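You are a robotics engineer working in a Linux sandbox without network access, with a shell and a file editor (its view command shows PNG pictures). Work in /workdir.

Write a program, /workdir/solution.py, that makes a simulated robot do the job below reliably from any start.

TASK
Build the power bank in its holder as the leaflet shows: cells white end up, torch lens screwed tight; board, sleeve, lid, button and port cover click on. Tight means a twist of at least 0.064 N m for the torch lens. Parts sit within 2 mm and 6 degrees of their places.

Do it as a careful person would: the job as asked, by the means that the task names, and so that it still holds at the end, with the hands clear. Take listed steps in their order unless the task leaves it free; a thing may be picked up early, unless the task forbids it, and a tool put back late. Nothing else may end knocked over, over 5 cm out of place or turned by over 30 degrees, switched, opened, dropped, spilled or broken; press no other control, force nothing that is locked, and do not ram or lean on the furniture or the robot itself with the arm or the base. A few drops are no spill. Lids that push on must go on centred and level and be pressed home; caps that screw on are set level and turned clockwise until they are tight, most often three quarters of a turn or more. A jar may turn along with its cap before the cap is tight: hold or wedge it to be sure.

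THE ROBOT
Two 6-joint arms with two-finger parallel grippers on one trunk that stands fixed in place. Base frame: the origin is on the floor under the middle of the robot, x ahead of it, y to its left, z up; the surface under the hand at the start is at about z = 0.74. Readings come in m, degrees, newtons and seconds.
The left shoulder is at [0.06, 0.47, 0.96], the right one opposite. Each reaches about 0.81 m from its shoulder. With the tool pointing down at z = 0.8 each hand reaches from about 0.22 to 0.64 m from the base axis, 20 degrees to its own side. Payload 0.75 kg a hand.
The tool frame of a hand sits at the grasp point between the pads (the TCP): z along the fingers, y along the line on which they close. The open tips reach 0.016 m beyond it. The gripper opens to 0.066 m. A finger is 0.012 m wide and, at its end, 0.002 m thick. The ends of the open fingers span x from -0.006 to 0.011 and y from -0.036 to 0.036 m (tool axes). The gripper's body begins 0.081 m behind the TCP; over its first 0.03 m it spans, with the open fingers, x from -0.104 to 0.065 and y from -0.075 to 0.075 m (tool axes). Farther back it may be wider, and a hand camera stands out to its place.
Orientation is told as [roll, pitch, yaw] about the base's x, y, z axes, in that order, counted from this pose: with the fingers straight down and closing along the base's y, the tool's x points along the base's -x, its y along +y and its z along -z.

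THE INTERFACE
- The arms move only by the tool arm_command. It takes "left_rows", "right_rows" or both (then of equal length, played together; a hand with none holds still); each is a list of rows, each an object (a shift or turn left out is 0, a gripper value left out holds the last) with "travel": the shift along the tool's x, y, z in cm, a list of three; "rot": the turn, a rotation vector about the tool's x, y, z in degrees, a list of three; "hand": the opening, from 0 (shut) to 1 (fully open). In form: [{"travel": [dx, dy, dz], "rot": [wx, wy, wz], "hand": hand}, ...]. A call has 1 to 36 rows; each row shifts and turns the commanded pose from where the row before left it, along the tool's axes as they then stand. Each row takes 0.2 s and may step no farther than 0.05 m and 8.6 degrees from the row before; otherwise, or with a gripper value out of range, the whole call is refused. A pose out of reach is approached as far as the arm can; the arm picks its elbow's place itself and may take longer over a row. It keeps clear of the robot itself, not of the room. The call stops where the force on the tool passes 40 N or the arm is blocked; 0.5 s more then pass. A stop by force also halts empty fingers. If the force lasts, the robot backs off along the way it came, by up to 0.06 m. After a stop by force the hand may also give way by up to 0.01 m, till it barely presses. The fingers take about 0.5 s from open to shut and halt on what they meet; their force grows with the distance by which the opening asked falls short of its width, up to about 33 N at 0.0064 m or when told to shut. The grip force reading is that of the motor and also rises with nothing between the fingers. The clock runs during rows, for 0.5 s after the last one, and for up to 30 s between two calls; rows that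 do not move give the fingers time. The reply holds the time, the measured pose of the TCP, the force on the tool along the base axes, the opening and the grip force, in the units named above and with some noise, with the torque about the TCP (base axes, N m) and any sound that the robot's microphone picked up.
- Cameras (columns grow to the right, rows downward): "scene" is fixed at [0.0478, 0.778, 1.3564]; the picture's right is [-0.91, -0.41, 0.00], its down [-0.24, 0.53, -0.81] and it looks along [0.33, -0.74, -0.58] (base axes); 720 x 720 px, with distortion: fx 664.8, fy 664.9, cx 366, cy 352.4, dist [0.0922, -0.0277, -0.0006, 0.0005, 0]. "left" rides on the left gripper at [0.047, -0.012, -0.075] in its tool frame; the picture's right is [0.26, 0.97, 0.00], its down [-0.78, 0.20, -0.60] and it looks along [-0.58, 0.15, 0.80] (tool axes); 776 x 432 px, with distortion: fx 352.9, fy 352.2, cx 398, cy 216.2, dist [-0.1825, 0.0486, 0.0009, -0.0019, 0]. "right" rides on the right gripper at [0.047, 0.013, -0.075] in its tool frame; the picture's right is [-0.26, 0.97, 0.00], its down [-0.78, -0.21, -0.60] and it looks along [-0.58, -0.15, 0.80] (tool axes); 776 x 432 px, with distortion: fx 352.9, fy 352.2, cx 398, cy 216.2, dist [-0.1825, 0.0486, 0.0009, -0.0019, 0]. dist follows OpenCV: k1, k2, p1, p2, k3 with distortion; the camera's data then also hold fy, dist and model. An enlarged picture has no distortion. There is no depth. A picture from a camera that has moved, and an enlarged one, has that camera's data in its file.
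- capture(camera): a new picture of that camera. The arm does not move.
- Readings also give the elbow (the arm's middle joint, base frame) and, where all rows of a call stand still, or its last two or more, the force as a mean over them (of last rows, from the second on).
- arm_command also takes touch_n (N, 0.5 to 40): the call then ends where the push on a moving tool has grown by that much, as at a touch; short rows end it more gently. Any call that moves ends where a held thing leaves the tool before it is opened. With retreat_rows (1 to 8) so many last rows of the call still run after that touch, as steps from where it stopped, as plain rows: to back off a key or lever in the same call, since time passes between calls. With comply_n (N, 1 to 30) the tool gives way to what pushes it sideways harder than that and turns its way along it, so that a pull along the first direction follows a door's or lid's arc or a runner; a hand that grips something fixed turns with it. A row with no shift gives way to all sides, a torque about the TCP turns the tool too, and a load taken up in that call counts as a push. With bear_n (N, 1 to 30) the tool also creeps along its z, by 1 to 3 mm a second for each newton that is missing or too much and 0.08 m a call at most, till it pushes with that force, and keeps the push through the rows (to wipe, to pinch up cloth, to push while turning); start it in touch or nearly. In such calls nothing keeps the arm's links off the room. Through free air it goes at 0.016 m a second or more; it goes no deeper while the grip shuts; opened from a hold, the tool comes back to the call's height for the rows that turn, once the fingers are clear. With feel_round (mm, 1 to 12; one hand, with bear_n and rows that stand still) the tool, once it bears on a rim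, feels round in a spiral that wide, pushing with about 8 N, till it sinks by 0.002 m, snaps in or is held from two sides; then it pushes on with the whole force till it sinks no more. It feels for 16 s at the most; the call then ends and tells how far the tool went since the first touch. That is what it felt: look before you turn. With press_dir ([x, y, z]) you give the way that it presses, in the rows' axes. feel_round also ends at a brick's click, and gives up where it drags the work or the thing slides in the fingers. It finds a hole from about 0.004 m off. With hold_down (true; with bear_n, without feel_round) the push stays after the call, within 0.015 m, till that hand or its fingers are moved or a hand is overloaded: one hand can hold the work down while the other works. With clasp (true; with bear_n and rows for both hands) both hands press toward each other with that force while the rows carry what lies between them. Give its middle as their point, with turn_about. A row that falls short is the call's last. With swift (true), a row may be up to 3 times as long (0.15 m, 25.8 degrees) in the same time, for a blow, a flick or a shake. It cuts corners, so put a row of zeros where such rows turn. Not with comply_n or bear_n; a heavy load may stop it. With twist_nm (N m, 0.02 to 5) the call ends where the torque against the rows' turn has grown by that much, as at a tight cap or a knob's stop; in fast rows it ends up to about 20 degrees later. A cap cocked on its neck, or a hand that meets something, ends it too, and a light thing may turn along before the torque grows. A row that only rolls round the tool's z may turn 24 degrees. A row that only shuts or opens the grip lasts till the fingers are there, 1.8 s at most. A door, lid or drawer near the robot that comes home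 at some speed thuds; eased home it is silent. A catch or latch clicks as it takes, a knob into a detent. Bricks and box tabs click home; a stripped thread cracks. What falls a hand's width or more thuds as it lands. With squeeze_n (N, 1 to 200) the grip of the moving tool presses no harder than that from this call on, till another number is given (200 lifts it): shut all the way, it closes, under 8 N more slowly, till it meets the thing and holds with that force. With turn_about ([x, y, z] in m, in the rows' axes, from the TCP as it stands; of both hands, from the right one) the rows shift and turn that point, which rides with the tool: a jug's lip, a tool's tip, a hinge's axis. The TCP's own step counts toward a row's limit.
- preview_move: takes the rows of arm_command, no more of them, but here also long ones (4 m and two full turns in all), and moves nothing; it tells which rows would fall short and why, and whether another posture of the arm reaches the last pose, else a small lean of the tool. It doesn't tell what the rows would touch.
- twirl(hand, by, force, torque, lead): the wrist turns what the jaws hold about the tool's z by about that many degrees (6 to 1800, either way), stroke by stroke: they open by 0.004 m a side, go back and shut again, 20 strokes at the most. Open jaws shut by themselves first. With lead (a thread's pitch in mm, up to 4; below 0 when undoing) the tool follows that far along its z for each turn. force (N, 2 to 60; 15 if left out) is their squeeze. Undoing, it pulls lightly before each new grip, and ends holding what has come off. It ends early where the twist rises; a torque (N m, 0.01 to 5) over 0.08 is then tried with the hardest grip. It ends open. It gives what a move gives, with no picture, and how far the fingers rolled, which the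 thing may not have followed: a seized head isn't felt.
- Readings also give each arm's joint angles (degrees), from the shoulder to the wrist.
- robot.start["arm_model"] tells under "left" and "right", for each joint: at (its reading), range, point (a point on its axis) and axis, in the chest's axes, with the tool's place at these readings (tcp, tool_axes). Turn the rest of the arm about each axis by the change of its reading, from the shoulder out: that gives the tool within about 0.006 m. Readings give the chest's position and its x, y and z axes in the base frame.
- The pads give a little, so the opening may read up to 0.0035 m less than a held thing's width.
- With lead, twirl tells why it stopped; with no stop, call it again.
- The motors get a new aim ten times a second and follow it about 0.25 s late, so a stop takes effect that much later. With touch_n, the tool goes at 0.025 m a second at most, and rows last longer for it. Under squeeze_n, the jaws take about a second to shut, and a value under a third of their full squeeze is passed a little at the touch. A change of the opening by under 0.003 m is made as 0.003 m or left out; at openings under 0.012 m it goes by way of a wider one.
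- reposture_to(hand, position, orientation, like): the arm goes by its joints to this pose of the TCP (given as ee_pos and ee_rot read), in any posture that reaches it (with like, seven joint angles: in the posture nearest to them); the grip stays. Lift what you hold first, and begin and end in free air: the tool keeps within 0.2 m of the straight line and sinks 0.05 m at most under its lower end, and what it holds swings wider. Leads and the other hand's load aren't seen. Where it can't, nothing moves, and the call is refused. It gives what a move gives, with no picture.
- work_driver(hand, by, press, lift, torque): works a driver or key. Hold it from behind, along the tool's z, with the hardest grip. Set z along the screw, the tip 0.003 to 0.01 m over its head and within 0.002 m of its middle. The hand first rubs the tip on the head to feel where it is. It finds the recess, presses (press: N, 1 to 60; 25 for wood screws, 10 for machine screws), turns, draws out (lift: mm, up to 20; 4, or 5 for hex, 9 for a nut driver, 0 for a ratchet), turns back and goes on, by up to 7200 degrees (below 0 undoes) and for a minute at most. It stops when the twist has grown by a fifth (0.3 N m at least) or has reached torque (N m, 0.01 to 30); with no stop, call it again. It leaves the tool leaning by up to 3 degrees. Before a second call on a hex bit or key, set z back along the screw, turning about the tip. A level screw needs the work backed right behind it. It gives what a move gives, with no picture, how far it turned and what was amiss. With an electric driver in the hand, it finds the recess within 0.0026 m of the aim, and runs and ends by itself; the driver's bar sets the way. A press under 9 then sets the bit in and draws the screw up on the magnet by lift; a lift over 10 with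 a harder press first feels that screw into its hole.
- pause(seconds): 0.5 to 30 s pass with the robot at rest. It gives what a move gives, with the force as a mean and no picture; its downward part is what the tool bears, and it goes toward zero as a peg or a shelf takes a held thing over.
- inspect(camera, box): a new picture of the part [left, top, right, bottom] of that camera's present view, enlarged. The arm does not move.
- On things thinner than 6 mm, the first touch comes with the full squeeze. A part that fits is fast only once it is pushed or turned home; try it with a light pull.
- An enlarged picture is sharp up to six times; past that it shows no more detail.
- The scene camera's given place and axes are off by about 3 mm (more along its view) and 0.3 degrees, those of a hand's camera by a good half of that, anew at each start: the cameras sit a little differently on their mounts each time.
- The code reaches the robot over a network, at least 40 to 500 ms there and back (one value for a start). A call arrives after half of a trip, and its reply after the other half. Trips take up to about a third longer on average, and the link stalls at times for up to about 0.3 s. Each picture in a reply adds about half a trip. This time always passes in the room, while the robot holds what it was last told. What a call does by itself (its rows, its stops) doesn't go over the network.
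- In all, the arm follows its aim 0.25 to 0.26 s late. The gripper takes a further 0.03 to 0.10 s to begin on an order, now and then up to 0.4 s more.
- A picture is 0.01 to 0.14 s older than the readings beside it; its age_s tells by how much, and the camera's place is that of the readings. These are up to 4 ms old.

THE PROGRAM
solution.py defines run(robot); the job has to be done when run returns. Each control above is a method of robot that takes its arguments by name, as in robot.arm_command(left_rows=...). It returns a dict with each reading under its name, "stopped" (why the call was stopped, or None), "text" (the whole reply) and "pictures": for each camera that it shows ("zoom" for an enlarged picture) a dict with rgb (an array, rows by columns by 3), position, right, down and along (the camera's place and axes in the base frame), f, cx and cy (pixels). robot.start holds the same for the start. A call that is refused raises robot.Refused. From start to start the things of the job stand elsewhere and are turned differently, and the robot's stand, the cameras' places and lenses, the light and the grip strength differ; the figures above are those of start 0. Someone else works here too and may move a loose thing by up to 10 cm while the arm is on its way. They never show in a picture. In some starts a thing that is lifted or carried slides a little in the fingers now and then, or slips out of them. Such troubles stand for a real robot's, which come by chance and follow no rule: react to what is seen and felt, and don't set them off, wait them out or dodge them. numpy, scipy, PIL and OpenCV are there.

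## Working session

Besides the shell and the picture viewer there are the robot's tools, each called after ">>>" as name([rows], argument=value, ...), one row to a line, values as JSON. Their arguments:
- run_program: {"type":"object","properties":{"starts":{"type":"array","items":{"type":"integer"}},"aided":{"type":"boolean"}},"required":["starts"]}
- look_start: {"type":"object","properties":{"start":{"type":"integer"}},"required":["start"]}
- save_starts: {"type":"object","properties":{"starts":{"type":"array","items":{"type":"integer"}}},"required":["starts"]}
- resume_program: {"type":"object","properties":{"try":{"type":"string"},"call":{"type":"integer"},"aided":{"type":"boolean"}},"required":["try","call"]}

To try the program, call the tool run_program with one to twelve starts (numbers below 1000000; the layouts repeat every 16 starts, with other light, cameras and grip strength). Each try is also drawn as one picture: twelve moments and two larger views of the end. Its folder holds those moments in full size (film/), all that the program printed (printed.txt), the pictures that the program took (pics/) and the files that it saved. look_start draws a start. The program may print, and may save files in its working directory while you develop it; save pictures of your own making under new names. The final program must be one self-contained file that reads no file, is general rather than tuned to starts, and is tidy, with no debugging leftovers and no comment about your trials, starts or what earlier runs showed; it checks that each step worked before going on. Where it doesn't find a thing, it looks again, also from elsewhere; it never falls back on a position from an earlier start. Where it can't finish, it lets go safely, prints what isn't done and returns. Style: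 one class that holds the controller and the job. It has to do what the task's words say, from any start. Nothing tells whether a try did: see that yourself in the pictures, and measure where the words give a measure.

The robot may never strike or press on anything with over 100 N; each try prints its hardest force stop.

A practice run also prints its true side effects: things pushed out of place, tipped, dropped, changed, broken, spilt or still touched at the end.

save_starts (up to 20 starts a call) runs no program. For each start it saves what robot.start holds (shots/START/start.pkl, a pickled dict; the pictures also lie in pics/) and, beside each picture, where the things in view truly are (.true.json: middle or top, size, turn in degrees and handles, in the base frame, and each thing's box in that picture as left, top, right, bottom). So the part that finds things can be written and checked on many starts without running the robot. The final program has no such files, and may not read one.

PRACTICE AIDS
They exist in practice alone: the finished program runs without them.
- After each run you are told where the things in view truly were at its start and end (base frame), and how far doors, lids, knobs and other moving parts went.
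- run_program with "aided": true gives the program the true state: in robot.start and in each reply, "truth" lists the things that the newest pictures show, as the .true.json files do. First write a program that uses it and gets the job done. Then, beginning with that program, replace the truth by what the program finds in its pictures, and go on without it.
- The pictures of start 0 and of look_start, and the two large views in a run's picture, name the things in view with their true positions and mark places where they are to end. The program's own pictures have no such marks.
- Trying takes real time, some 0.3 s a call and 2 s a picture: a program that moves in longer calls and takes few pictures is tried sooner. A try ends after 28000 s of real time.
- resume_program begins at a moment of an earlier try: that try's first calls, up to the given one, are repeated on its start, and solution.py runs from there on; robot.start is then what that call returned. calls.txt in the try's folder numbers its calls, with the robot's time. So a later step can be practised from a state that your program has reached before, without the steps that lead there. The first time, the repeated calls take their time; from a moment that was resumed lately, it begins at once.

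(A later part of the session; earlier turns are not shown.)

```bash
cd /workdir; cat -n src/f_main.py
```

```text
     1	
     2	
     3	# ---------------------------------------------------------------- the builder
     4	
     5	SPARE = 0.005
     6	STIFFNESS = np.array([100, 290, 200, 40, 135, 10])
     7	SHOULDER = np.eye(6)[1]
     8	MOST_TRIM = np.r_[[0.004] * 3, [0.7 * DEG] * 3]
     9	LEVEL = np.array([1, 1, 0, 0, 0, 1])
    10	SUNK = 0.0017
    11	
    12	# An arm's errors are its joints' offsets and twists of its base, its hand and its camera's mount.
    13	JOINTS, BASE, DRIFT, MOUNT = (slice(6 * k, 6 * k + 6) for k in range(4))
    14	ARM_SPREADS = (np.eye(6) * (2 * DEG) ** 2, spread_of(3, 0.4), spread_of(0.35, 0.06), spread_of((2, 2, 3), 0.25))
    15	PICTURE_SPREAD = spread_of(0.1, 0.1)
    16	NUDGES = (spread_of(2, 2), spread_of((7, 7, 4), (4, 4, 7)))
    17	SLIPS = (spread_of((3, 1, 3), (3, 5, 3)), spread_of((8, 1, 8), (3, 14, 3)))
    18	MOST_THINGS = 28
    19	RELAY_COST = 7
    20	LEAST_MERIT = 0.3
    21	SURVEY = ((0.3, (0.25, 0.34, 0.43, 0.52, 0.61, 0.70)), (0.06, (0.66, 0.55, 0.45, 0.35, 0.25)))
    22	CLEAR_SIGHT = 22 * DEG
    23	TWIST = 0.09
    24	SCREW_SQUEEZE = 8
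    25	
    26	
    27	def reach_cost(spare):
    28	    return np.where(spare < SPARE, np.inf, (np.maximum(0.04 - spare, 0) / 0.025) ** 2 + (np.maximum(0.012 - spare, 0) / 0.004) ** 2)
    29	
    30	
    31	def looseness(shoulder, q):
    32	    """How far each joint droops under the arm's weight, and how far its friction holds it back."""
    33	    T = forward(shoulder, q)[0]
    34	    reach = np.linalg.norm((wrist_of(T) + 0.07 * T[:3, 2] - shoulder)[:2])
    35	    return np.array([0, 2.2 * reach, 0.45, 0, 0, 0]) * DEG, np.array([0.07, 1.65 * reach, 0.25, 0.1, 0.12, 0.1]) * DEG
    36	
    37	
    38	def slack_scale(slack):
    39	    return np.r_[np.array(slack)[[0, 0, 1]] * MM, np.array(slack)[[2, 2, 3]] * DEG]
    40	
    41	
    42	class Builder:
    43	    """Keeps a map of the bench and of the arms' own errors, and builds the power bank by it."""
    44	
    45	    def __init__(self, robot):
    46	        self.robot, self.reply = robot, robot.start
    47	        self.things = []
    48	        self.watched = []
    49	        self.snapped = False
    50	        self.fixtures = []
    51	        self.bare = np.zeros(PLAN.shape[:2], bool)
    52	        self.spread = np.zeros((48 + 6 * MOST_THINGS,) * 2)
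    53	        chest = pose(np.array(self.reply["chest axes"]).T, self.reply["chest position"])
    54	        self.arms = []
    55	        for k, name in enumerate(HANDS):
    56	            read = read_pose(self.reply, name)
    57	            self.arms.append(Record(
    58	                name=name, shoulder=apply(chest, self.reply["arm_model"][name]["point"][1]), aim=read, looked_from=read,
    59	                mount=inverse(read) @ camera_pose(self.reply["pictures"][name]), looks=0, error=np.zeros(24),
    60	                slot=np.arange(24 * k, 24 * k + 24), trim=np.zeros(6), misses=0, wood=None, held=None, grip=None))
    61	            for part, spread in zip((JOINTS, BASE, DRIFT, MOUNT), ARM_SPREADS):
    62	                self.forget(self.arms[k].slot[part], spread)
    63	
    64	    def call(self, control, **arguments):
    65	        self.reply = getattr(self.robot, control)(**arguments)
    66	        self.snapped |= "snap" in self.reply["text"]
    67	        return self.reply
    68	
    69	    # ------------------------------------------------------------ the map
    70	
    71	    def forget(self, slot, spread):
    72	        self.spread[slot, :] = self.spread[:, slot] = 0
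    73	        self.spread[np.ix_(slot, slot)] = spread
    74	
    75	    def loosen(self, thing, spread):
    76	        self.spread[np.ix_(thing.slot, thing.slot)] += spread
    77	
    78	    def add_thing(self, kind, where, spread):
    79	        first = min(set(range(48, len(self.spread), 6)) - {thing.slot[0] for thing in self.things})
    80	        thing = Record(kind=kind, shape=SHAPES[kind], pose=where, slot=np.arange(first, first + 6), in_hand=None,
    81	                       built=False, seen=None)
    82	        self.things.append(thing)
    83	        self.forget(thing.slot, spread)
    84	        return thing
    85	
    86	    def remove(self, thing):
    87	        self.things = [other for other in self.things if other is not thing]
    88	
    89	    def all_of(self, kind):
    90	        return [thing for thing in self.things if thing.kind == kind]
    91	
    92	    def reading(self, arm):
    93	        return read_pose(self.reply, arm.name)
    94	
    95	    def base_error(self, arm):
    96	        return nudged(pose(None, arm.shoulder), arm.error[BASE]) @ pose(None, -arm.shoulder)
    97	
    98	    def tool(self, arm, read=None):
    99	        """Where the tool truly is at a reading, by default the latest."""
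   100	        q = joints_for(arm.shoulder, self.reading(arm) if read is None else read) + arm.error[JOINTS]
   101	        return nudged(self.base_error(arm) @ forward(arm.shoulder, q)[0], arm.error[DRIFT])
   102	
   103	    def joints_at(self, arm, T):
   104	        """The joint readings at which the tool truly is at T."""
   105	        return joints_for(arm.shoulder, inverse(self.base_error(arm)) @ nudged(T, -arm.error[DRIFT])) - arm.error[JOINTS]
   106	
   107	    def spare(self, arm, T):
   108	        """The reach that is left with the tool truly at T."""
   109	        read = forward(arm.shoulder, self.joints_at(arm, T))[0]
   110	        return min(spare_reach(arm.shoulder, wrist_of(read)), spare_reach(arm.shoulder, wrist_of(T)) + 0.005)
   111	
   112	    def in_reach(self, arm, T):
   113	        """T, drawn in toward the shoulder as far as need be."""
   114	        T = drawn_in(arm.shoulder, T)
   115	        return drawn_in(arm.shoulder, T, SPARE + spare_reach(arm.shoulder, wrist_of(T)) - self.spare(arm, T))
   116	
   117	    def solids(self, leave_out=(), near=None, within=0.0):
   118	        return [solid for thing in self.things if not any(thing is other for other in leave_out)
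   119	                and (near is None or np.linalg.norm((thing.pose[:3, 3] - near)[:2]) < within + KINDS[thing.kind].size[0] * MM / 2)
   120	                for solid in placed_solids(thing)]
   121	
   122	    def place_view(self, view):
   123	        arm = view.arm
   124	        view.tool = self.tool(arm, view.read)
   125	        view.pose = view.tool @ nudged(arm.mount, arm.error[MOUNT])
   126	        if arm.held:
   127	            arm.held.pose = view.tool @ arm.held.in_hand
   128	
   129	    def relative_motion(self, view, thing):
   130	        """How a thing moves against a camera with each number of the map."""
   131	        arm, at, A = view.arm, thing.pose[:3, 3], np.zeros((6, len(self.spread)))
   132	        A[:, arm.slot[MOUNT]] = -lever(view.pose[:3, 3], at) @ turned_axes(view.tool)
   133	        if thing is arm.held:
   134	            A[:, thing.slot] = turned_axes(view.tool)
   135	        else:
   136	            A[:, thing.slot] = np.eye(6)
   137	            A[:, arm.slot[JOINTS]] = -jacobian(arm.shoulder, joints_for(arm.shoulder, view.read) + arm.error[JOINTS], at)
   138	            A[:, arm.slot[BASE]] = -lever(arm.shoulder, at)
   139	            A[:, arm.slot[DRIFT]] = -lever(view.tool[:3, 3], at)
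   140	        return A
   141	
   142	    def learn(self, found):
   143	        """Carries what a picture showed about one thing over to the whole map."""
   144	        gain = self.spread @ found.motion.T @ np.linalg.inv(found.before)
   145	        self.spread -= gain @ (found.before - found.spread) @ gain.T
   146	        self.spread = (self.spread + self.spread.T) / 2
   147	        change = gain @ found.twist
   148	        for arm in self.arms:
   149	            arm.error += change[arm.slot]
   150	        for thing in self.things:
   151	            if thing.in_hand is None:
   152	                thing.pose = nudged(thing.pose, change[thing.slot])
   153	            else:
   154	                thing.in_hand = nudged(thing.in_hand, change[thing.slot])
   155	
   156	    def examine(self, view, thing, search=None, doubt=np.zeros((6, 6))):
   157	        """Fits a thing to a picture near where the map has it, searching as widely as the map is unsure."""
   158	        A = self.relative_motion(view, thing)
   159	        spread = A @ self.spread @ A.T + A[:, thing.slot] @ doubt @ A[:, thing.slot].T + PICTURE_SPREAD
   160	        middle = (view.pose[:3, 3] + thing.pose[:3, 3]) / 2
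   161	        others = self.solids([thing], middle, np.linalg.norm((middle - thing.pose[:3, 3])[:2]) + 0.06)
   162	        found = max((fit(view, Record(shape=thing.shape, pose=guess), others, thing.pose, spread)
   163	                     for guess in rough_fits(view, thing, others, spread if search is None else search)),
   164	                    key=lambda f: f.share * f.count ** 0.2 * np.exp(-0.01 * f.surprise))
   165	        found.motion, found.before, found.doubt = A, spread, doubt
   166	        width = np.sqrt(np.trace(spread[:3, :3])) if search is None else 0
   167	        if width > WIDE_SEARCH:
   168	            found.good = found.share > (0.9 if width > 2.5 * WIDE_SEARCH else 0.8) and found.count > max(20, 0.5 * found.whole)
   169	        else:
   170	            found.good = found.share > 0.55 and found.count * found.share >= 10
   171	        found.good &= found.surprise < 60
   172	        return found
   173	
   174	    def match(self, view, thing, watched=False):
   175	        """Looks for a thing near where the map has it, farther off if it is watched, and learns from it if it is there."""
   176	        if not in_picture(view, project(view, apply(thing.pose, hull_points(thing.kind)))).any():
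   177	            return None
   178	        found = self.examine(view, thing)
   179	        for doubt in SLIPS if thing is view.arm.held else NUDGES:
   180	            if (found.good and found.surprise < 18 and found.share > 0.85 * watched) or not (found.good or watched):
   181	                break
   182	            again = self.examine(view, thing, doubt=doubt)
   183	            if again.good and (not found.good or found.surprise >= 18 or again.share > found.share + 0.08):
   184	                found = again
   185	        if found.good:
   186	            self.loosen(thing, found.doubt)
   187	            self.learn(found)
   188	            self.place_view(view)
   189	        return found
   190	
   191	    def turn_to(self, view):
   192	        """Makes a picture the one that the map learns from; the hand's drift differs from place to place."""
   193	        arm = view.arm
   194	        way = difference(view.read, arm.looked_from)
   195	        kept, drift = np.exp(-0.05 - np.linalg.norm(way[:3]) / 0.15 - np.linalg.norm(way[3:])), arm.slot[DRIFT]
   196	        arm.looked_from = view.read
   197	        arm.error[DRIFT] *= kept
   198	        self.spread[drift, :] *= kept
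   199	        self.spread[:, drift] *= kept
   200	        self.spread[np.ix_(drift, drift)] += (1 - kept ** 2) * ARM_SPREADS[2]
   201	        self.place_view(view)
   202	
   203	    def picture(self, arm):
   204	        picture = self.robot.capture(camera=arm.name)["pictures"][arm.name]
   205	        arm.looks += 1
   206	        arm.mount = nudged(arm.mount, difference(inverse(self.reading(arm)) @ camera_pose(picture), arm.mount) / arm.looks)
   207	        view = make_view(picture, finger_screens(self.reply[arm.name + "_width"], nudged(arm.mount, arm.error[MOUNT])))
   208	        view.arm, view.read, view.wood = arm, camera_pose(picture) @ inverse(arm.mount), arm.wood
   209	        self.turn_to(view)
   210	        return view
   211	
   212	    def look(self, arm):
   213	        """Takes a picture and brings the map into line with it."""
   214	        view = self.picture(arm)
   215	        if arm.held:
   216	            self.loosen(arm.held, spread_of((1, 0.3, 1.5), (0.5, 2, 0.5)))
   217	        for thing in sorted(self.things, key=lambda t: -KINDS[t.kind].size[0] / np.linalg.norm(t.pose[:3, 3] - view.pose[:3, 3])):
   218	            thing.seen = self.match(view, thing, any(thing is other for other in self.watched))
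   219	        if arm.wood is not None:
   220	            self.chart(view)
   221	        return view
   222	
   223	    # ------------------------------------------------------------ finding
   224	
   225	    def sightings(self, view, kind):
   226	        """The things of a kind that a picture shows and the map hasn't."""
   227	        self.place_view(view)
   228	        sightings = []
   229	        for sign in SIGNS[kind]:
   230	            for patch in patches(view, sign, {"cell": 12, "rack": 8}.get(kind, 3)):
   231	                for flip in (0, np.pi) if KINDS[kind].turns == 1 else (0,):
   232	                    guess = flat_pose(*patch.place, TABLE, patch.yaw + flip) @ sign.posture
   233	                    if self.taken(kind, guess):
   234	                        continue
   235	                    thing = self.add_thing(kind, guess, sign.spread)
   236	                    found = self.examine(view, thing, spread_of((4, 4, 0.1), (0.1, 0.1, 1 if KINDS[kind].turns == ROUND else 4)))
   237	                    self.remove(thing)
   238	                    merit = found.share ** 2 * found.count / (found.count + 0.3 * found.whole) * (0.5 + 0.6 * patch.score)
   239	                    if found.share > 0.7 and found.surprise < 20 and found.count > max(25, 0.45 * found.whole):
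   240	                        sightings.append(Record(view=view, place=inverse(view.pose) @ found.pose, sign=sign, merit=merit))
   241	        return sightings
   242	
   243	    def taken(self, kind, where):
   244	        middle = apply(where, (0, 0, KINDS[kind].size[2] * MM / 2))
   245	        return clearance(middle[None], self.fixtures) < 0 or any(thing.in_hand is None and (thing.kind, kind) != ("rack", "cell")
   246	                   and (np.abs(apply(inverse(thing.pose), middle)[:2]) < np.array(KINDS[thing.kind].size[:2]) * MM / 2 + 0.003).all()
   247	                   for thing in self.things)
   248	
   249	    def discover(self, views, kind):
   250	        """Adds to the map what these pictures show best of a kind, till it has as many as there are."""
   251	        sightings = [sighting for view in views for sighting in self.sightings(view, kind)]
   252	        for sighting in sorted(sightings, key=lambda s: -s.merit):
   253	            if sighting.merit > LEAST_MERIT and self.missing(kind):
   254	                self.adopt(kind, sighting, views)
   255	
   256	    def adopt(self, kind, sighting, views):
   257	        """Enters a sighting in the map, unless the other pictures speak against it."""
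   258	        view, posture = sighting.view, sighting.sign.posture
   259	        self.turn_to(view)
   260	        level = view.pose @ sighting.place @ inverse(posture)
   261	        where = flat_pose(*level[:2, 3], TABLE, yaw_of(level)) @ posture
   262	        if self.taken(kind, where):
   263	            return
   264	        before = self.spread.copy(), [arm.error.copy() for arm in self.arms], [(thing.pose, thing.in_hand) for thing in self.things]
   265	        thing = self.add_thing(kind, where, sighting.sign.spread)
   266	        found = self.examine(view, thing, spread_of(1, 0.5))
   267	        votes = [found.good]
   268	        if found.good:
   269	            self.learn(found)
   270	            for other in sorted(views, key=lambda v: (v.arm is not view.arm, np.linalg.norm(difference(v.read, view.read))))[1:]:
   271	                self.turn_to(other)
   272	                found = self.match(other, thing)
   273	                if found and found.count > 0.6 * found.whole:
   274	                    votes.append(found.share > 0.6)
   275	        if np.mean(votes) < 0.55:
   276	            self.remove(thing)
   277	            self.spread = before[0]
   278	            for arm, error in zip(self.arms, before[1]):
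   279	                arm.error = error
   280	            for other, poses in zip(self.things, before[2]):
   281	                other.pose, other.in_hand = poses
   282	        elif kind == "holder":
   283	            self.fixtures = fixtures_round(thing.pose)
   284	
   285	    def missing(self, kind):
   286	        return (10 if kind == "cell" else 1) - len(self.all_of(kind))
   287	
   288	    def view_from(self, arm, eye, target, heading=0.0):
   289	        goal = self.in_reach(arm, self.vantage(arm, eye, target, heading))
   290	        if min(goal[2, 3], self.tool(arm)[2, 3]) > TABLE + 0.2:
   291	            self.slide(arm, goal, 0.03, opening=FULL_OPENING)
   292	        else:
   293	            self.travel(arm, goal, FULL_OPENING)
   294	        return self.look(arm)
   295	
   296	    def survey(self, kinds, offset=0.0):
   297	        """Looks over the whole bench with both hands' cameras."""
   298	        views = []
   299	        for arm in self.arms:
   300	            self.make_room(arm)
   301	            side = np.sign(arm.shoulder[1])
   302	            own = [self.view_from(arm, (0.22 + 0.3 * (x - 0.24), side * (y + offset), 1.09), (x + offset, side * (y + offset), TABLE))
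   303	                   for y, xs in SURVEY for x in xs]
   304	            arm.wood = wood_colour(own) if arm.wood is None else arm.wood
   305	            for view in own:
   306	                view.wood = arm.wood
   307	            views += own
   308	        for kind in kinds:
   309	            self.discover(views, kind)
   310	        for view in views:
   311	            self.place_view(view)
   312	            self.chart(view)
   313	
   314	    def chart(self, view):
   315	        """Notes where a picture shows the bare table."""
   316	        self.bare |= from_above(view, "wood", 0) > 0.6
   317	
   318	    def search(self, kind, near=None):
   319	        """Finds a thing that the map hasn't: round a place first, then all over the bench."""
   320	        count = len(self.all_of(kind))
   321	        if near is not None:
   322	            arm = min(self.arms, key=lambda a: np.linalg.norm(a.shoulder - near))
   323	            self.make_room(arm)
   324	            views = []
   325	            for x, y in ((0, 0), (-0.09, 0.05), (0.09, -0.05)):
   326	                target = (near[0] + x, near[1], TABLE)
   327	                views.append(self.view_from(arm, (0.24 + 0.4 * (target[0] - 0.24), near[1] + y, 1.04), target))
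   328	                self.discover(views[-1:], kind)
   329	                if len(self.all_of(kind)) > count:
   330	                    return
   331	        for offset in (0.04, -0.04):
   332	            self.survey([kind], offset)
   333	            if len(self.all_of(kind)) > count:
   334	                return
   335	        raise LookupError(f"the {kind} is nowhere to be seen")
   336	
   337	    # ------------------------------------------------------------ moving
   338	
   339	    def send(self, arm, aims, opening=None, **options):
   340	        """Commands the arm through poses as it reads them; tells whether it was stopped."""
   341	        steps = [arm.aim]
   342	        for T in aims:
   343	            steps += between(steps[-1], drawn_in(arm.shoulder, T), 0.045, 8 * DEG)
   344	        for first in range(1, len(steps), 36):
   345	            rows = []
   346	            for T in steps[first:first + 36]:
   347	                step, arm.aim = inverse(arm.aim) @ T, T
   348	                rows.append({"travel": (100 * step[:3, 3]).tolist(), "rot": (rotation_vector(step[:3, :3]) / DEG).tolist()})
   349	            if opening is not None:
   350	                rows[0]["hand"] = float(np.clip(opening / FULL_OPENING, 0, 1))
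   351	            self.call("arm_command", **{arm.name + "_rows": rows}, **options)
   352	            if self.reply["stopped"]:
   353	                arm.aim = self.reading(arm)
   354	                break
   355	        if arm.held:
   356	            arm.held.pose = self.tool(arm) @ arm.held.in_hand
   357	            if opening is None and self.reply[arm.name + "_width"] < arm.grip.width - 0.005:
   358	                raise RuntimeError(f"the {arm.held.kind} left the fingers")
   359	        return bool(self.reply["stopped"])
   360	
   361	    def joints(self, arm):
   362	        return joints_for(arm.shoulder, self.reading(arm))
   363	
   364	    def aim_for(self, arm, q, drive=0.0):
   365	        """The command that brings the joints to q, each driven against its friction one way or the other (-1 to 1)."""
   366	        droop, friction = looseness(arm.shoulder, q)
   367	        return nudged(forward(arm.shoulder, q + drive * friction - droop)[0], arm.trim)
   368	
   369	    def anchor(self, arm):
   370	        """Sets the arm's command, which some controls leave unknown, to where the arm stands."""
   371	        arm.aim = drawn_in(arm.shoulder, self.aim_for(arm, self.joints(arm)))
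   372	        try:
   373	            self.call("reposture_to", hand=arm.name, position=arm.aim[:3, 3].tolist(), orientation=read_angles(arm.aim),
   374	                      like=self.reply[arm.name + "_joint angles"])
   375	        except self.robot.Refused:
   376	            arm.aim = self.reading(arm)
   377	
   378	    def follow(self, arm, path, opening=None, **options):
   379	        """Moves the tool along true poses, leading each joint by what its friction holds it back."""
   380	        q, drive, aims = self.joints(arm), np.zeros(6), []
   381	        for T in path:
   382	            step = self.joints_at(arm, T) - q
   383	            q = q + step
   384	            drive = np.clip(drive + 8 * step / looseness(arm.shoulder, q)[1], -1, 1)
   385	            aims.append(self.aim_for(arm, q, drive))
   386	        return self.send(arm, aims + aims[-1:], opening, **options)
   387	
   388	    def slide(self, arm, goal, step=0.012, **options):
   389	        return self.follow(arm, between(self.tool(arm), goal, step, 5 * DEG), **options)
   390	
   391	    def miss(self, arm, goal, point):
   392	        """The twist from the tool to its goal, told about a point in the tool's axes."""
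   393	        return difference(goal @ pose(None, point), self.tool(arm) @ pose(None, point))
   394	
   395	    def tap(self, arm, goal, point, depth=0.0, lift=0.005):
   396	        """Comes down on a pose, or so much past it, by the shoulder alone, which repeats far better than a move of all joints."""
   397	        q = self.joints_at(arm, goal)
   398	        rate = jacobian(arm.shoulder, q, apply(goal, point))[2, 1]
   399	        high, low = (q + SHOULDER * height / rate for height in (lift, -depth))
   400	        self.send(arm, [self.aim_for(arm, high, -SHOULDER)] * 2
   401	                  + [self.aim_for(arm, low + share * (high - low), SHOULDER) for share in (1, 0.5, 0, 0)])
   402	
   403	    def correct(self, arm, miss, point):
   404	        """Makes later commands at this place allow for a part of a miss; the rest is chance."""
   405	        tool = self.tool(arm)
   406	        arm.misses += 1
   407	        arm.trim = np.clip(arm.trim + max(1 / (arm.misses + 0.8), 0.3) * lever(apply(tool, point), tool[:3, 3]) @ miss, -MOST_TRIM, MOST_TRIM)
   408	
   409	    def steer(self, arm, goal, slack, point=TIP_MIDDLE, tries=6):
   410	        """Brings the tool to its goal in free air, within the slack (mm level, mm up, degrees of tilt and of turn)."""
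   411	        for _ in range(tries):
   412	            self.tap(arm, goal, point)
   413	            miss = self.miss(arm, goal, point)
   414	            self.correct(arm, miss, point)
   415	            if np.abs(miss / slack_scale(slack)).max() < 1:
   416	                return True
   417	        return False
   418	
   419	    def outline_points(self, arm, opening):
   420	        points = [finger_points(opening), BODY_POINTS]
   421	        if arm.held:
   422	            points.append(apply(arm.held.in_hand, hull_points(arm.held.kind)))
   423	        return np.vstack(points)
   424	
   425	    def route(self, arm, goal):
   426	        """A way to the goal that goes up, across above everything, and down."""
   427	        start = self.tool(arm)
   428	        points = self.outline_points(arm, FULL_OPENING)
   429	        solids = self.solids([arm.held]) + self.fixtures
   430	        best = (-np.inf, None)
   431	        for rise in np.arange(0, 0.16, 0.02):
   432	            for pull in (0, 0.05):
   433	                ends = []
   434	                for T in (start, goal):
   435	                    height = max(start[2, 3], goal[2, 3], TABLE + 0.085 - (apply(T, points)[:, 2].min() - T[2, 3])) + rise
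   436	                    ends.append(self.in_reach(arm, shifted(T, (0, 0, height - T[2, 3]))))
   437	                a, b = (joints_for(arm.shoulder, T) for T in ends)
   438	                count = int(max(np.abs(b - a).sum() / (9 * DEG), np.linalg.norm(difference(*ends)[:3]) / 0.03)) + 1
   439	                across = []
   440	                for share in np.linspace(0, 1, count + 1):
   441	                    place = (1 - share) * ends[0][:3, 3] + share * ends[1][:3, 3] - (pull * np.sin(np.pi * share), 0, 0)
   442	                    across.append(self.in_reach(arm, pose(forward(arm.shoulder, a + share * (b - a))[0][:3, :3], place)))
   443	                swept = np.vstack([apply(T, points) for T in across])
   444	                margin = min(clearance(swept, solids), swept[:, 2].min() - TABLE - 0.05)
   445	                if margin > best[0] + 0.002:
   446	                    best = (margin, across)
   447	                if best[0] > 0.02:
   448	                    break
   449	            if best[0] > 0.02:
   450	                break
   451	        across = best[1]
   452	        return between(start, across[0], 0.025, 8 * DEG) + across + across[-1:] + between(across[-1], goal, 0.02, 8 * DEG)
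   453	
   454	    def travel(self, arm, goal, opening=None):
   455	        arm.trim, arm.misses = np.zeros(6), 0
   456	        return self.follow(arm, self.route(arm, goal), opening)
   457	
   458	    def park(self, arm):
   459	        side = np.sign(arm.shoulder[1])
   460	        rest = pose(rot_z(-side * 30 * DEG) @ DOWN, arm.shoulder + (0.26, -side * 0.06, 0.03))
   461	        if np.linalg.norm(difference(rest, self.tool(arm))[:3]) > 0.03:
   462	            self.travel(arm, rest)
   463	
   464	    def make_room(self, arm):
   465	        for other in self.arms:
   466	            if other is not arm:
   467	                self.park(other)
   468	
   469	    def set_fingers(self, arm, opening, **options):
   470	        return self.send(arm, [arm.aim] * 3, opening, **options)
   471	
   472	    def vantage(self, arm, eye, target, heading):
   473	        """The tool's pose at which the camera sees a target from a place, clear of the fingers."""
   474	        sight = unit(np.subtract(target, eye))
   475	        right = unit(np.cross(rot_z(heading)[:, 0], sight))
   476	        camera = pose(np.c_[right, np.cross(sight, right), sight] @ rot_x(-CLEAR_SIGHT), eye)
   477	        return camera @ inverse(arm.mount)
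   478	
```

```bash
cd /workdir; cat -n src/g_job.py
```

```text
     1	    # ------------------------------------------------------------ planning
     2	
     3	    def gaps(self, T, opening, solids):
     4	        """How far the fingers and the gripper's body stay from the solids and the table, as shares of what they need."""
     5	        fingers, body = apply(T, finger_points(opening)), apply(T, BODY_POINTS)
     6	        return np.array([min(clearance(fingers, solids), fingers[:, 2].min() - TABLE + 0.005) / 0.0015,
     7	                         min(clearance(body, solids), body[:, 2].min() - TABLE) / 0.006])
     8	
     9	    def stance_cost(self, arm, T, opening, solids, rise):
    10	        """What it costs to stand at T and rise from there; infinite where the arm can't or would touch something."""
    11	        spare = min(self.spare(arm, T), self.spare(arm, shifted(T, rise * UP)))
    12	        q = joints_for(arm.shoulder, T)
    13	        if spare < SPARE or abs(q[3]) > 75 * DEG or not 12 * DEG < q[4] < 118 * DEG or abs(q[5]) > 167 * DEG:
    14	            return np.inf
    15	        gaps = self.gaps(T, opening, solids)
    16	        return np.inf if gaps.min() < 1 else reach_cost(spare) + np.sum(3 / gaps ** 2) + 0.1 * q[5] ** 2
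    17	
    18	    def stances(self, arm, part, task=None, ignore=()):
    19	        """For each grip, the cost and pose of the best stance where a task lets go of the part, or else where it stands."""
    20	        where, rise = part.pose, 0.02
    21	        if task:
    22	            where, rise = shifted(self.goal(task), max(task.leave, 0) * UP), task.top + 0.008 - max(task.leave, 0)
    23	        solids = self.solids([part, *ignore], where[:3, 3], 0.22) + self.fixtures
    24	        found = []
    25	        for grip, holds in zip(grips_of(part.kind), holds_of(part.kind)):
    26	            tools = where @ holds
    27	            tools = tools[(spare_reach(arm.shoulder, wrist_of(tools)) > 0) & (tools[:, 2, 2] < -0.4)]
    28	            if task and task.base.kind != "table" and not grip.precise:
    29	                tools = []
    30	            costs = [self.stance_cost(arm, T, grip.opening, solids, rise) for T in tools]
    31	            found.append((min(costs), tools[np.argmin(costs)]) if costs else (np.inf, None))
    32	        return found
    33	
    34	    def best_carry(self, arm, part, task, starts, ends):
    35	        """The cheapest grip with which one arm takes the part from the one set of stances to the other."""
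    36	        grips = grips_of(part.kind)
    37	        costs = [grip.cost + start[0] + end[0] for grip, start, end in zip(grips, starts, ends)]
    38	        best = int(np.argmin(costs))
    39	        return Record(cost=costs[best], arm=arm, part=part, task=task, grip=grips[best], pick=starts[best][1], place=ends[best][1])
    40	
    41	    def free_spots(self, part):
    42	        """The poses in which a part could stand on the bare table, in the middle of the bench."""
    43	        length, width, _ = KINDS[part.kind].size
    44	        front = self.all_of("holder")[0].pose[0, 3] - 0.21
    45	        rim = raised(oblong(length + 16, width + 16, -0.8, step=8)[0], 0) * MM
    46	        area = np.vstack([rim * share for share in (1, 0.65, 0.3)])
    47	        yaws = [0.0] if KINDS[part.kind].turns == ROUND else np.arange(0, 2 * np.pi / KINDS[part.kind].turns, 15 * DEG)
    48	        spots = np.array([flat_pose(x, y, TABLE, yaw) for x in front + np.arange(0.03, 0.3, 0.02) for y in np.arange(-0.24, 0.37, 0.02) for yaw in yaws])
    49	        cells = np.round((np.einsum("sij,pj->spi", spots[:, :2, :3], area) + spots[:, None, :2, 3] - PLAN[0, 0]) / PLAN_STEP).astype(int)
    50	        return np.array([spot for spot in spots[self.bare[cells[..., 0], cells[..., 1]].all(1)]
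    51	                         if clearance(apply(spot, area) + 0.005 * UP, self.solids([part], spot[:3, 3], 0.09) + self.fixtures) > 0.002])
    52	
    53	    def relay(self, part, starts, ends, limit, ignore=(), keep_clear=None):
    54	        """The first half of the cheapest way by a stop on the table, with the cost of the whole."""
    55	        best, spots = Record(cost=limit, arm=None), self.free_spots(part)
    56	        if not len(spots):
    57	            return best
    58	        wrists = np.einsum("sij,gtj->sgti", spots[:, :3, :3], wrist_of(holds_of(part.kind))) + spots[:, None, None, :3, 3]
    59	        reach = [reach_cost(spare_reach(arm.shoulder, wrists).max(-1) - 0.005) + [grip.cost for grip in grips_of(part.kind)] for arm in self.arms]
    60	        first, second = (np.array([(r + [cost for cost, _ in each]).min(1) for r, each in zip(reach, stances)]) for stances in (starts, ends))
    61	        hopes = first.min(0) + second.min(0) + RELAY_COST
    62	        if keep_clear is not None:
    63	            hopes[np.linalg.norm(spots[:, None, :2, 3] - keep_clear[:, :2], axis=-1).min(1) < KINDS[part.kind].size[0] * MM / 2 + 0.03] = np.inf
    64	        for _ in range(10):
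    65	            index = hopes.argmin()
    66	            if hopes[index] + 1 >= best.cost:
    67	                break
    68	            giver, taker = first[:, index].argmin(), second[:, index].argmin()
    69	            task = Record(base=Record(kind="table", pose=np.eye(4)), offset=spots[index], **vars(RECIPES["table"]))
    70	            there = {k: self.stances(self.arms[k], part, task, ignore) for k in {giver, taker}}
    71	            carry = self.best_carry(self.arms[giver], part, task, starts[giver], there[giver])
    72	            carry.then = self.best_carry(self.arms[taker], part, task, there[taker], ends[taker])
    73	            carry.cost += RELAY_COST + carry.then.cost
    74	            best = carry if carry.cost < best.cost else best
    75	            hopes[(np.linalg.norm(spots[:, :2, 3] - spots[index, :2, 3], axis=1) < 0.03) & (spots[:, :2, 0] @ spots[index, :2, 0] > 0.9)] = np.inf
    76	        return best
    77	
    78	    def cheapest(self, part, task, ignore=()):
    79	        """The best first carry toward a part's place, direct or by a stop on the table."""
    80	        starts = [self.stances(arm, part, None, ignore) for arm in self.arms]
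    81	        ends = [self.stances(arm, part, task, ignore) for arm in self.arms]
    82	        direct = min((self.best_carry(arm, part, task, *pair) for arm, *pair in zip(self.arms, starts, ends)), key=lambda c: c.cost)
    83	        direct.then = direct
    84	        if direct.cost < RELAY_COST + 1:
    85	            return direct
    86	        relay = self.relay(part, starts, ends, direct.cost, ignore)
    87	        return direct if relay.arm is None else relay
    88	
    89	    def plan(self, part, task):
    90	        """The next carry that helps a part to its place: of the part itself, or of one that stands in its way."""
    91	        carry = self.cheapest(part, task)
    92	        if carry.cost < np.inf:
    93	            return carry
    94	        loose = [thing for thing in self.things if thing.kind in ("cell", "sleeve", "deep", "shallow", "lid") and not thing.built]
    95	        wish = self.cheapest(part, task, loose)
    96	        if wish.cost < np.inf:
    97	            needs = [(wish.pick, wish.grip.opening), (wish.then.place, wish.then.grip.opening)]
    98	            keep_clear = np.vstack([apply(T, np.vstack([finger_points(opening), BODY_POINTS])) for T, opening in needs])
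    99	            gaps = [min(self.gaps(T, opening, placed_solids(thing)).min() for T, opening in needs) for thing in loose]
   100	            for thing in [loose[k] for k in np.argsort(gaps) if gaps[k] < 1 and loose[k] is not part]:
   101	                anywhere = [[(0.0, None)] * len(grips_of(thing.kind))] * 2
   102	                carry = self.relay(thing, [self.stances(arm, thing) for arm in self.arms], anywhere, np.inf, keep_clear=keep_clear)
   103	                if carry.arm:
   104	                    return carry
   105	        raise RuntimeError(f"no hand can bring the {part.kind} to its place")
   106	
   107	    # ------------------------------------------------------------ handling
   108	
   109	    def goal(self, task):
   110	        """The level pose at which a task's part is to end."""
   111	        entry = task.base.pose @ shifted(task.offset, task.top * UP)
   112	        return flat_pose(*(entry[:3, 3] - task.top * UP), yaw_of(entry))
   113	
   114	    def attach(self, arm, part, grip):
   115	        part.in_hand = inverse(self.tool(arm)) @ part.pose
   116	        part.in_hand[1, 3] -= apply(part.in_hand, grip.middle)[1]
   117	        arm.held, arm.grip = part, grip
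   118	        self.forget(part.slot, spread_of((1.5, 1, 1.5), (1.5, 3, 2)))
   119	
   120	    def detach(self, arm, spread):
   121	        part = arm.held
   122	        part.pose, part.in_hand, arm.held = self.tool(arm) @ part.in_hand, None, None
   123	        self.forget(part.slot, spread)
   124	
   125	    def approach(self, arm, goal, opening=None):
   126	        """Goes to a pose by way of a look from above it; goal gives that pose as the map has it."""
   127	        room = TABLE + 0.085 - apply(goal(), self.outline_points(arm, FULL_OPENING))[:, 2].min()
   128	        self.travel(arm, self.in_reach(arm, shifted(goal(), max(room, 0) * UP)), opening)
   129	        self.look(arm)
   130	        if room > 0.01:
   131	            self.slide(arm, goal())
   132	            self.look(arm)
   133	
   134	    def confirm(self, arm, thing):
   135	        """Makes sure that the last picture showed a thing, looking again from a little higher if it didn't."""
   136	        if not (thing.seen and thing.seen.good):
   137	            self.slide(arm, self.in_reach(arm, shifted(self.tool(arm), 0.02 * UP)))
   138	            self.look(arm)
   139	        if not (thing.seen and thing.seen.good):
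   140	            raise RuntimeError(f"the {thing.kind} isn't where it should be")
   141	
   142	    def rehearse(self, carry):
   143	        """Looks at a part's place with the empty hand, as the part will hide it."""
   144	        hold = inverse(self.goal(carry.task)) @ carry.place
   145	        self.make_room(carry.arm)
   146	        self.approach(carry.arm, lambda: shifted(self.goal(carry.task) @ hold, (carry.task.top + 0.015) * UP), FULL_OPENING)
   147	
   148	    def pick(self, carry):
   149	        arm, grip, part = carry.arm, carry.grip, carry.part
   150	        hold = inverse(part.pose) @ carry.pick
   151	
   152	        def above(height):
   153	            T = shifted(part.pose @ hold, height * UP)
   154	            return pose(carry.pick[:3, :3], T[:3, 3]) if KINDS[part.kind].turns == ROUND and tilt_of(part.pose) < 1 else T
   155	
   156	        self.make_room(arm)
   157	        self.approach(arm, lambda: above(0.035), grip.opening)
   158	        self.confirm(arm, part)
   159	        self.slide(arm, above(0.006))
   160	        self.look(arm)
   161	        self.steer(arm, above(0), (1.7, grip.leeway, 1.3, 1.8), tries=12)
   162	        self.set_fingers(arm, 0)
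   163	        if abs(self.reply[arm.name + "_width"] + 0.0012 - grip.width) > 0.003:
   164	            self.set_fingers(arm, grip.opening)
   165	            raise RuntimeError(f"the fingers missed the {part.kind}")
   166	        self.attach(arm, part, grip)
   167	        self.slide(arm, shifted(self.tool(arm), 0.035 * UP))
   168	        self.look(arm)
   169	        self.confirm(arm, part)
   170	
   171	    def tool_for(self, arm, goal, like):
   172	        """The tool's pose that puts the held part at its goal, in the symmetric way that is most like a given pose."""
   173	        tools = [goal @ turn @ inverse(arm.held.in_hand) for turn in symmetries(arm.held.kind)]
   174	        best = min(tools, key=lambda T: np.linalg.norm(difference(T, like)[3:]))
   175	        if KINDS[arm.held.kind].turns == ROUND:
   176	            best = goal @ flat_pose(0, 0, 0, difference(like, best)[5]) @ inverse(goal) @ best
   177	        return best
   178	
   179	    def above(self, carry, height):
   180	        """The tool's pose that holds the part so high over its goal."""
   181	        return self.tool_for(carry.arm, shifted(self.goal(carry.task), height * UP), carry.place)
   182	
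   183	    def height(self, carry):
   184	        """How far the held part stands above its goal."""
   185	        return carry.arm.held.pose[2, 3] - self.goal(carry.task)[2, 3]
   186	
   187	    def hover(self, carry, height):
   188	        """Takes a look with the held part at a height above its goal."""
   189	        self.slide(carry.arm, self.above(carry, height), 0.006)
   190	        self.look(carry.arm)
   191	
   192	    def land(self, carry, height, offset=0.0):
   193	        """Sets the held part down on what it meets at a height above its goal; gives how far off it stands."""
   194	        arm, point = carry.arm, carry.part.in_hand[:3, 3]
   195	        goal = shifted(self.above(carry, height), offset)
   196	        self.tap(arm, goal, point, depth=0.004)
   197	        return self.miss(arm, goal, point) * LEVEL
   198	
   199	    def lower(self, carry, to):
   200	        """Lowers the held part step by step to a height above its goal; tells whether nothing stood in its way."""
   201	        stalls = 0
   202	        while (height := self.height(carry)) > to + 0.002 and stalls < 2:
   203	            self.slide(carry.arm, self.above(carry, max(height - 0.006, to - 0.002)), 0.003)
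   204	            stalls = stalls + 1 if self.height(carry) > height - 0.002 else 0
   205	        return stalls < 2
   206	
   207	    def enter(self, carry, rim, depth):
   208	        """Works the held part past a rim and on down to a depth, both as heights above its goal, trying ever farther round."""
   209	        for attempt in range(36):
   210	            if attempt % 6 == 0:
   211	                self.hover(carry, rim + 0.006)
   212	            miss = self.land(carry, rim, rot_z(2.4 * attempt)[:, 0] * 0.3 * MM * np.sqrt(max(attempt - 2, 0)))
   213	            if self.height(carry) > rim - SUNK:
   214	                self.correct(carry.arm, miss, carry.part.in_hand[:3, 3])
   215	            elif self.lower(carry, depth):
   216	                return
   217	            else:
   218	                self.hover(carry, rim + 0.006)
   219	        raise RuntimeError(f"the {carry.part.kind} doesn't go in")
   220	
   221	    def centre(self, carry, height):
   222	        """Sets the held part down again and again till it stands right over its goal."""
   223	        for attempt in range(30):
   224	            if attempt % 6 == 0:
   225	                self.hover(carry, height + 0.006)
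   226	            miss = self.land(carry, height)
   227	            if np.abs(miss / slack_scale(carry.task.slack)).max() < 1 + attempt / 20:
   228	                return
   229	            self.correct(carry.arm, miss, carry.part.in_hand[:3, 3])
   230	        raise RuntimeError(f"the {carry.part.kind} can't be centred")
   231	
   232	    def push(self, arm, force, point):
   233	        """Presses straight down on a point, harder step by step, till something snaps in."""
   234	        for level in np.arange(force % 7 + 7, force + 1, 7):
   235	            q = self.joints(arm)
   236	            strain = jacobian(arm.shoulder, q, apply(self.reading(arm), point))[:3].T @ (-level * UP) / STIFFNESS
   237	            if self.snapped or self.send(arm, [self.aim_for(arm, q + strain, np.clip(2 * strain / looseness(arm.shoulder, q)[1], -1, 1))] * 3):
   238	                break
   239	        self.send(arm, [self.aim_for(arm, self.joints(arm))] * 2)
   240	        for thing in self.things:
   241	            if thing.built:
   242	                self.loosen(thing, spread_of(0.3, 0.3))
   243	
   244	    def seat(self, carry):
   245	        """Brings the held part to where it is let go."""
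   246	        arm, task = carry.arm, carry.task
   247	        self.approach(arm, lambda: self.above(carry, task.top + 0.015))
   248	        self.confirm(arm, arm.held)
   249	        for rim, depth in zip(task.rims, [rim + 0.005 for rim in task.rims[1:]] + [task.leave if task.touch is None else task.touch + 0.005]):
   250	            self.enter(carry, rim, depth)
   251	        if task.touch is not None:
   252	            self.centre(carry, task.touch)
   253	        elif not task.rims:
   254	            self.hover(carry, task.leave + 0.004)
   255	            self.steer(arm, self.above(carry, task.leave), task.slack, arm.held.in_hand[:3, 3], 30)
   256	
   257	    def release(self, carry):
   258	        arm, part = carry.arm, carry.arm.held
   259	        self.set_fingers(arm, arm.grip.opening - 0.002, squeeze_n=200)
   260	        arm.held = part.in_hand = None
   261	        self.rest_on(part, carry.task)
   262	        self.slide(arm, shifted(self.tool(arm), 0.03 * UP))
   263	        self.look(arm)
   264	        self.confirm(arm, part)
   265	
   266	    def rest_on(self, part, task):
   267	        """Enters a part in the map as standing in its place, about as surely as what it stands on."""
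   268	        part.pose = self.goal(task)
   269	        self.forget(part.slot, 0)
   270	        if task.base.kind != "table":
   271	            L = lever(task.base.pose[:3, 3], part.pose[:3, 3])
   272	            self.spread[part.slot, :] = L @ self.spread[task.base.slot, :]
   273	            self.spread[:, part.slot] = self.spread[:, task.base.slot] @ L.T
   274	        self.loosen(part, spread_of((1.5, 1.5, 2), (1.5, 1.5, 1.5)))
   275	
   276	    # ------------------------------------------------------------ the job
   277	
   278	    def recover(self, part):
   279	        """Lets go, and finds out anew where a part is."""
   280	        for arm in self.arms:
   281	            if arm.held:
   282	                self.detach(arm, spread_of(3, 3))
   283	                self.set_fingers(arm, arm.grip.opening - 0.002)
   284	        self.remove(part)
   285	        self.search(part.kind, part.pose[:3, 3])
   286	
   287	    def loose_part(self, kind):
   288	        while not any(not thing.built for thing in self.all_of(kind)):
   289	            self.search(kind)
   290	        holder = self.all_of("holder")[0].pose[:3, 3]
   291	        return min((thing for thing in self.all_of(kind) if not thing.built), key=lambda t: np.linalg.norm(t.pose[:3, 3] - holder))
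   292	
   293	    def install(self, kind, base, at):
   294	        task = Record(base=self.all_of(base)[0], offset=pose(None, np.array(at) * MM), **vars(RECIPES[kind]))
   295	        troubles = 0
   296	        for _ in range(14):
   297	            part = self.loose_part(kind)
   298	            try:
   299	                carry = self.plan(part, task)
   300	                part = carry.part
   301	                self.watched = [part, task.base]
   302	                if carry.task is task and kind != "cell":
   303	                    self.rehearse(carry)
   304	                self.pick(carry)
   305	                self.snapped = False
   306	                self.seat(carry)
   307	                if carry.task is task:
   308	                    self.screw(carry) if kind == "lens" else self.fasten(carry)
   309	                self.release(carry)
   310	                if carry.task is task:
   311	                    self.finish(part, carry)
   312	                    part.built = True
   313	                    return
   314	            except RuntimeError as trouble:
   315	                print(f"Trying again: {trouble}.")
   316	                self.recover(part)
   317	                troubles += 1
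   318	                if troubles > 3:
   319	                    break
   320	        raise LookupError(f"the {kind} couldn't be fitted")
   321	
   322	    def fasten(self, carry):
   323	        """Pushes the held part home, if it can be done by its grip."""
   324	        for attempt in range(4 if carry.task.button is None else 2):
   325	            if self.snapped or not carry.task.force:
   326	                return
   327	            if attempt:
   328	                self.centre(carry, carry.task.touch)
   329	            self.push(carry.arm, carry.task.force, carry.part.in_hand[:3, 3])
   330	
   331	    def swing(self, arm, T, axis, solids):
   332	        """The poses through which the tool can turn clockwise about an upright axis, from T on."""
   333	        path = []
   334	        for angle in np.arange(1, 25) * -5 * DEG:
   335	            turned = pose(None, axis) @ flat_pose(0, 0, 0, angle) @ pose(None, -axis) @ T
   336	            if self.stance_cost(arm, turned, 0.036, solids, 0.008) == np.inf:
   337	                break
   338	            path.append(turned)
   339	        return path
   340	
   341	    def best_stroke(self, arm, part):
   342	        """The grip, and the pose to begin at, for the longest stroke that turns a round part."""
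   343	        solids = self.solids([part], part.pose[:3, 3], 0.22) + self.fixtures
   344	        strokes = []
   345	        for grip, holds in zip(grips_of(part.kind), holds_of(part.kind)):
   346	            tools = part.pose @ holds[::-1]
   347	            costs = np.array([self.stance_cost(arm, T, grip.opening, solids, 0.008) for T in tools])
   348	            for first, T in enumerate(tools):
   349	                worst = np.maximum.accumulate(np.roll(costs, -first)[:9])
   350	                strokes.append((min(worst + grip.cost - np.arange(9) * 1.5), len(strokes), grip, T))
   351	        return min(strokes)[2:]
   352	
   353	    def screw(self, carry):
   354	        """Turns the held part clockwise, stroke by stroke, till it is tight."""
   355	        arm, part = carry.arm, carry.part
   356	        solids = self.solids([part], part.pose[:3, 3], 0.22) + self.fixtures
   357	        stops = 0
   358	        for _ in range(24):
   359	            start, goal = self.tool(arm), self.goal(carry.task)
   360	            centred = self.tool_for(arm, shifted(goal, (self.height(carry) + 0.003) * UP), start)
   361	            path = [shifted(T, -0.005 * UP) for T in self.swing(arm, centred, goal[:3, 3], solids)]
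   362	            stopped = bool(path) and self.follow(arm, path, twist_nm=TWIST, squeeze_n=SCREW_SQUEEZE)
   363	            stops = stops + 1 if stopped else 0
   364	            if stops >= 2 and abs(difference(self.tool(arm), start)[5]) < 30 * DEG:
   365	                return
   366	            height = max(self.height(carry), 0)
   367	            self.set_fingers(arm, arm.grip.opening)
   368	            arm.held = part.in_hand = None
   369	            self.rest_on(part, carry.task)
   370	            part.pose = shifted(part.pose, height * UP)
   371	            grip, T = self.best_stroke(arm, part)
   372	            hold = inverse(part.pose) @ T
   373	            self.slide(arm, shifted(self.tool(arm), 0.012 * UP))
   374	            self.slide(arm, shifted(T, 0.012 * UP))
   375	            self.look(arm)
   376	            self.steer(arm, pose(T[:3, :3], (part.pose @ hold)[:3, 3]), (1, 1.5, 1.3, 5))
   377	            self.set_fingers(arm, 0)
   378	            self.attach(arm, part, grip)
   379	        raise RuntimeError(f"the {part.kind} doesn't get tight")
   380	
   381	    def finish(self, part, carry):
   382	        """Presses a part home with the shut fingers, unless it has clicked."""
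   383	        arm, task = carry.arm, carry.task
   384	        R = self.tool(arm)[:3, :3]
   385	        point = TIP_MIDDLE + (-TIP_HALF_WIDTH * np.clip(R[2, 0] / 0.1, -1, 1), 0, 0)
   386	
   387	        def above(height):
   388	            return pose(R, apply(part.pose, task.button) + height * UP - R @ point)
   389	
   390	        for _ in range(2):
   391	            if self.snapped or not task.force or task.button is None:
   392	                return
   393	            self.slide(arm, above(0.02), opening=0)
   394	            self.look(arm)
   395	            self.slide(arm, above(0.008), 0.006)
   396	            self.steer(arm, above(0.004), (1, 1.5, 2, 3), point)
   397	            self.tap(arm, above(0), point, depth=0.003)
   398	            self.push(arm, task.force, point)
   399	            self.slide(arm, shifted(self.tool(arm), 0.035 * UP), opening=0)
   400	            self.set_fingers(arm, FULL_OPENING)
   401	            self.loosen(part, spread_of((0.5, 0.5, 2), (2, 2, 0.5)))
   402	            self.look(arm)
   403	
   404	    def build(self):
   405	        for arm in self.arms:
   406	            self.anchor(arm)
   407	        self.survey(SIGNS)
   408	        if self.missing("holder"):
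   409	            self.search("holder")
   410	        holder = self.all_of("holder")[0]
   411	        holder.pose = holder.pose @ flat_pose(0, 0, 0, np.pi * (holder.pose[1, 0] > 0))
   412	        for kind, base, at in STEPS:
   413	            self.install(kind, base, at)
   414	            if kind == "sleeve":
   415	                self.things = [thing for thing in self.things if not thing.built or thing.kind == "sleeve"]
   416	        for arm in self.arms:
   417	            self.park(arm)
   418	
   419	
   420	def run(robot):
   421	    Builder(robot).build()
```

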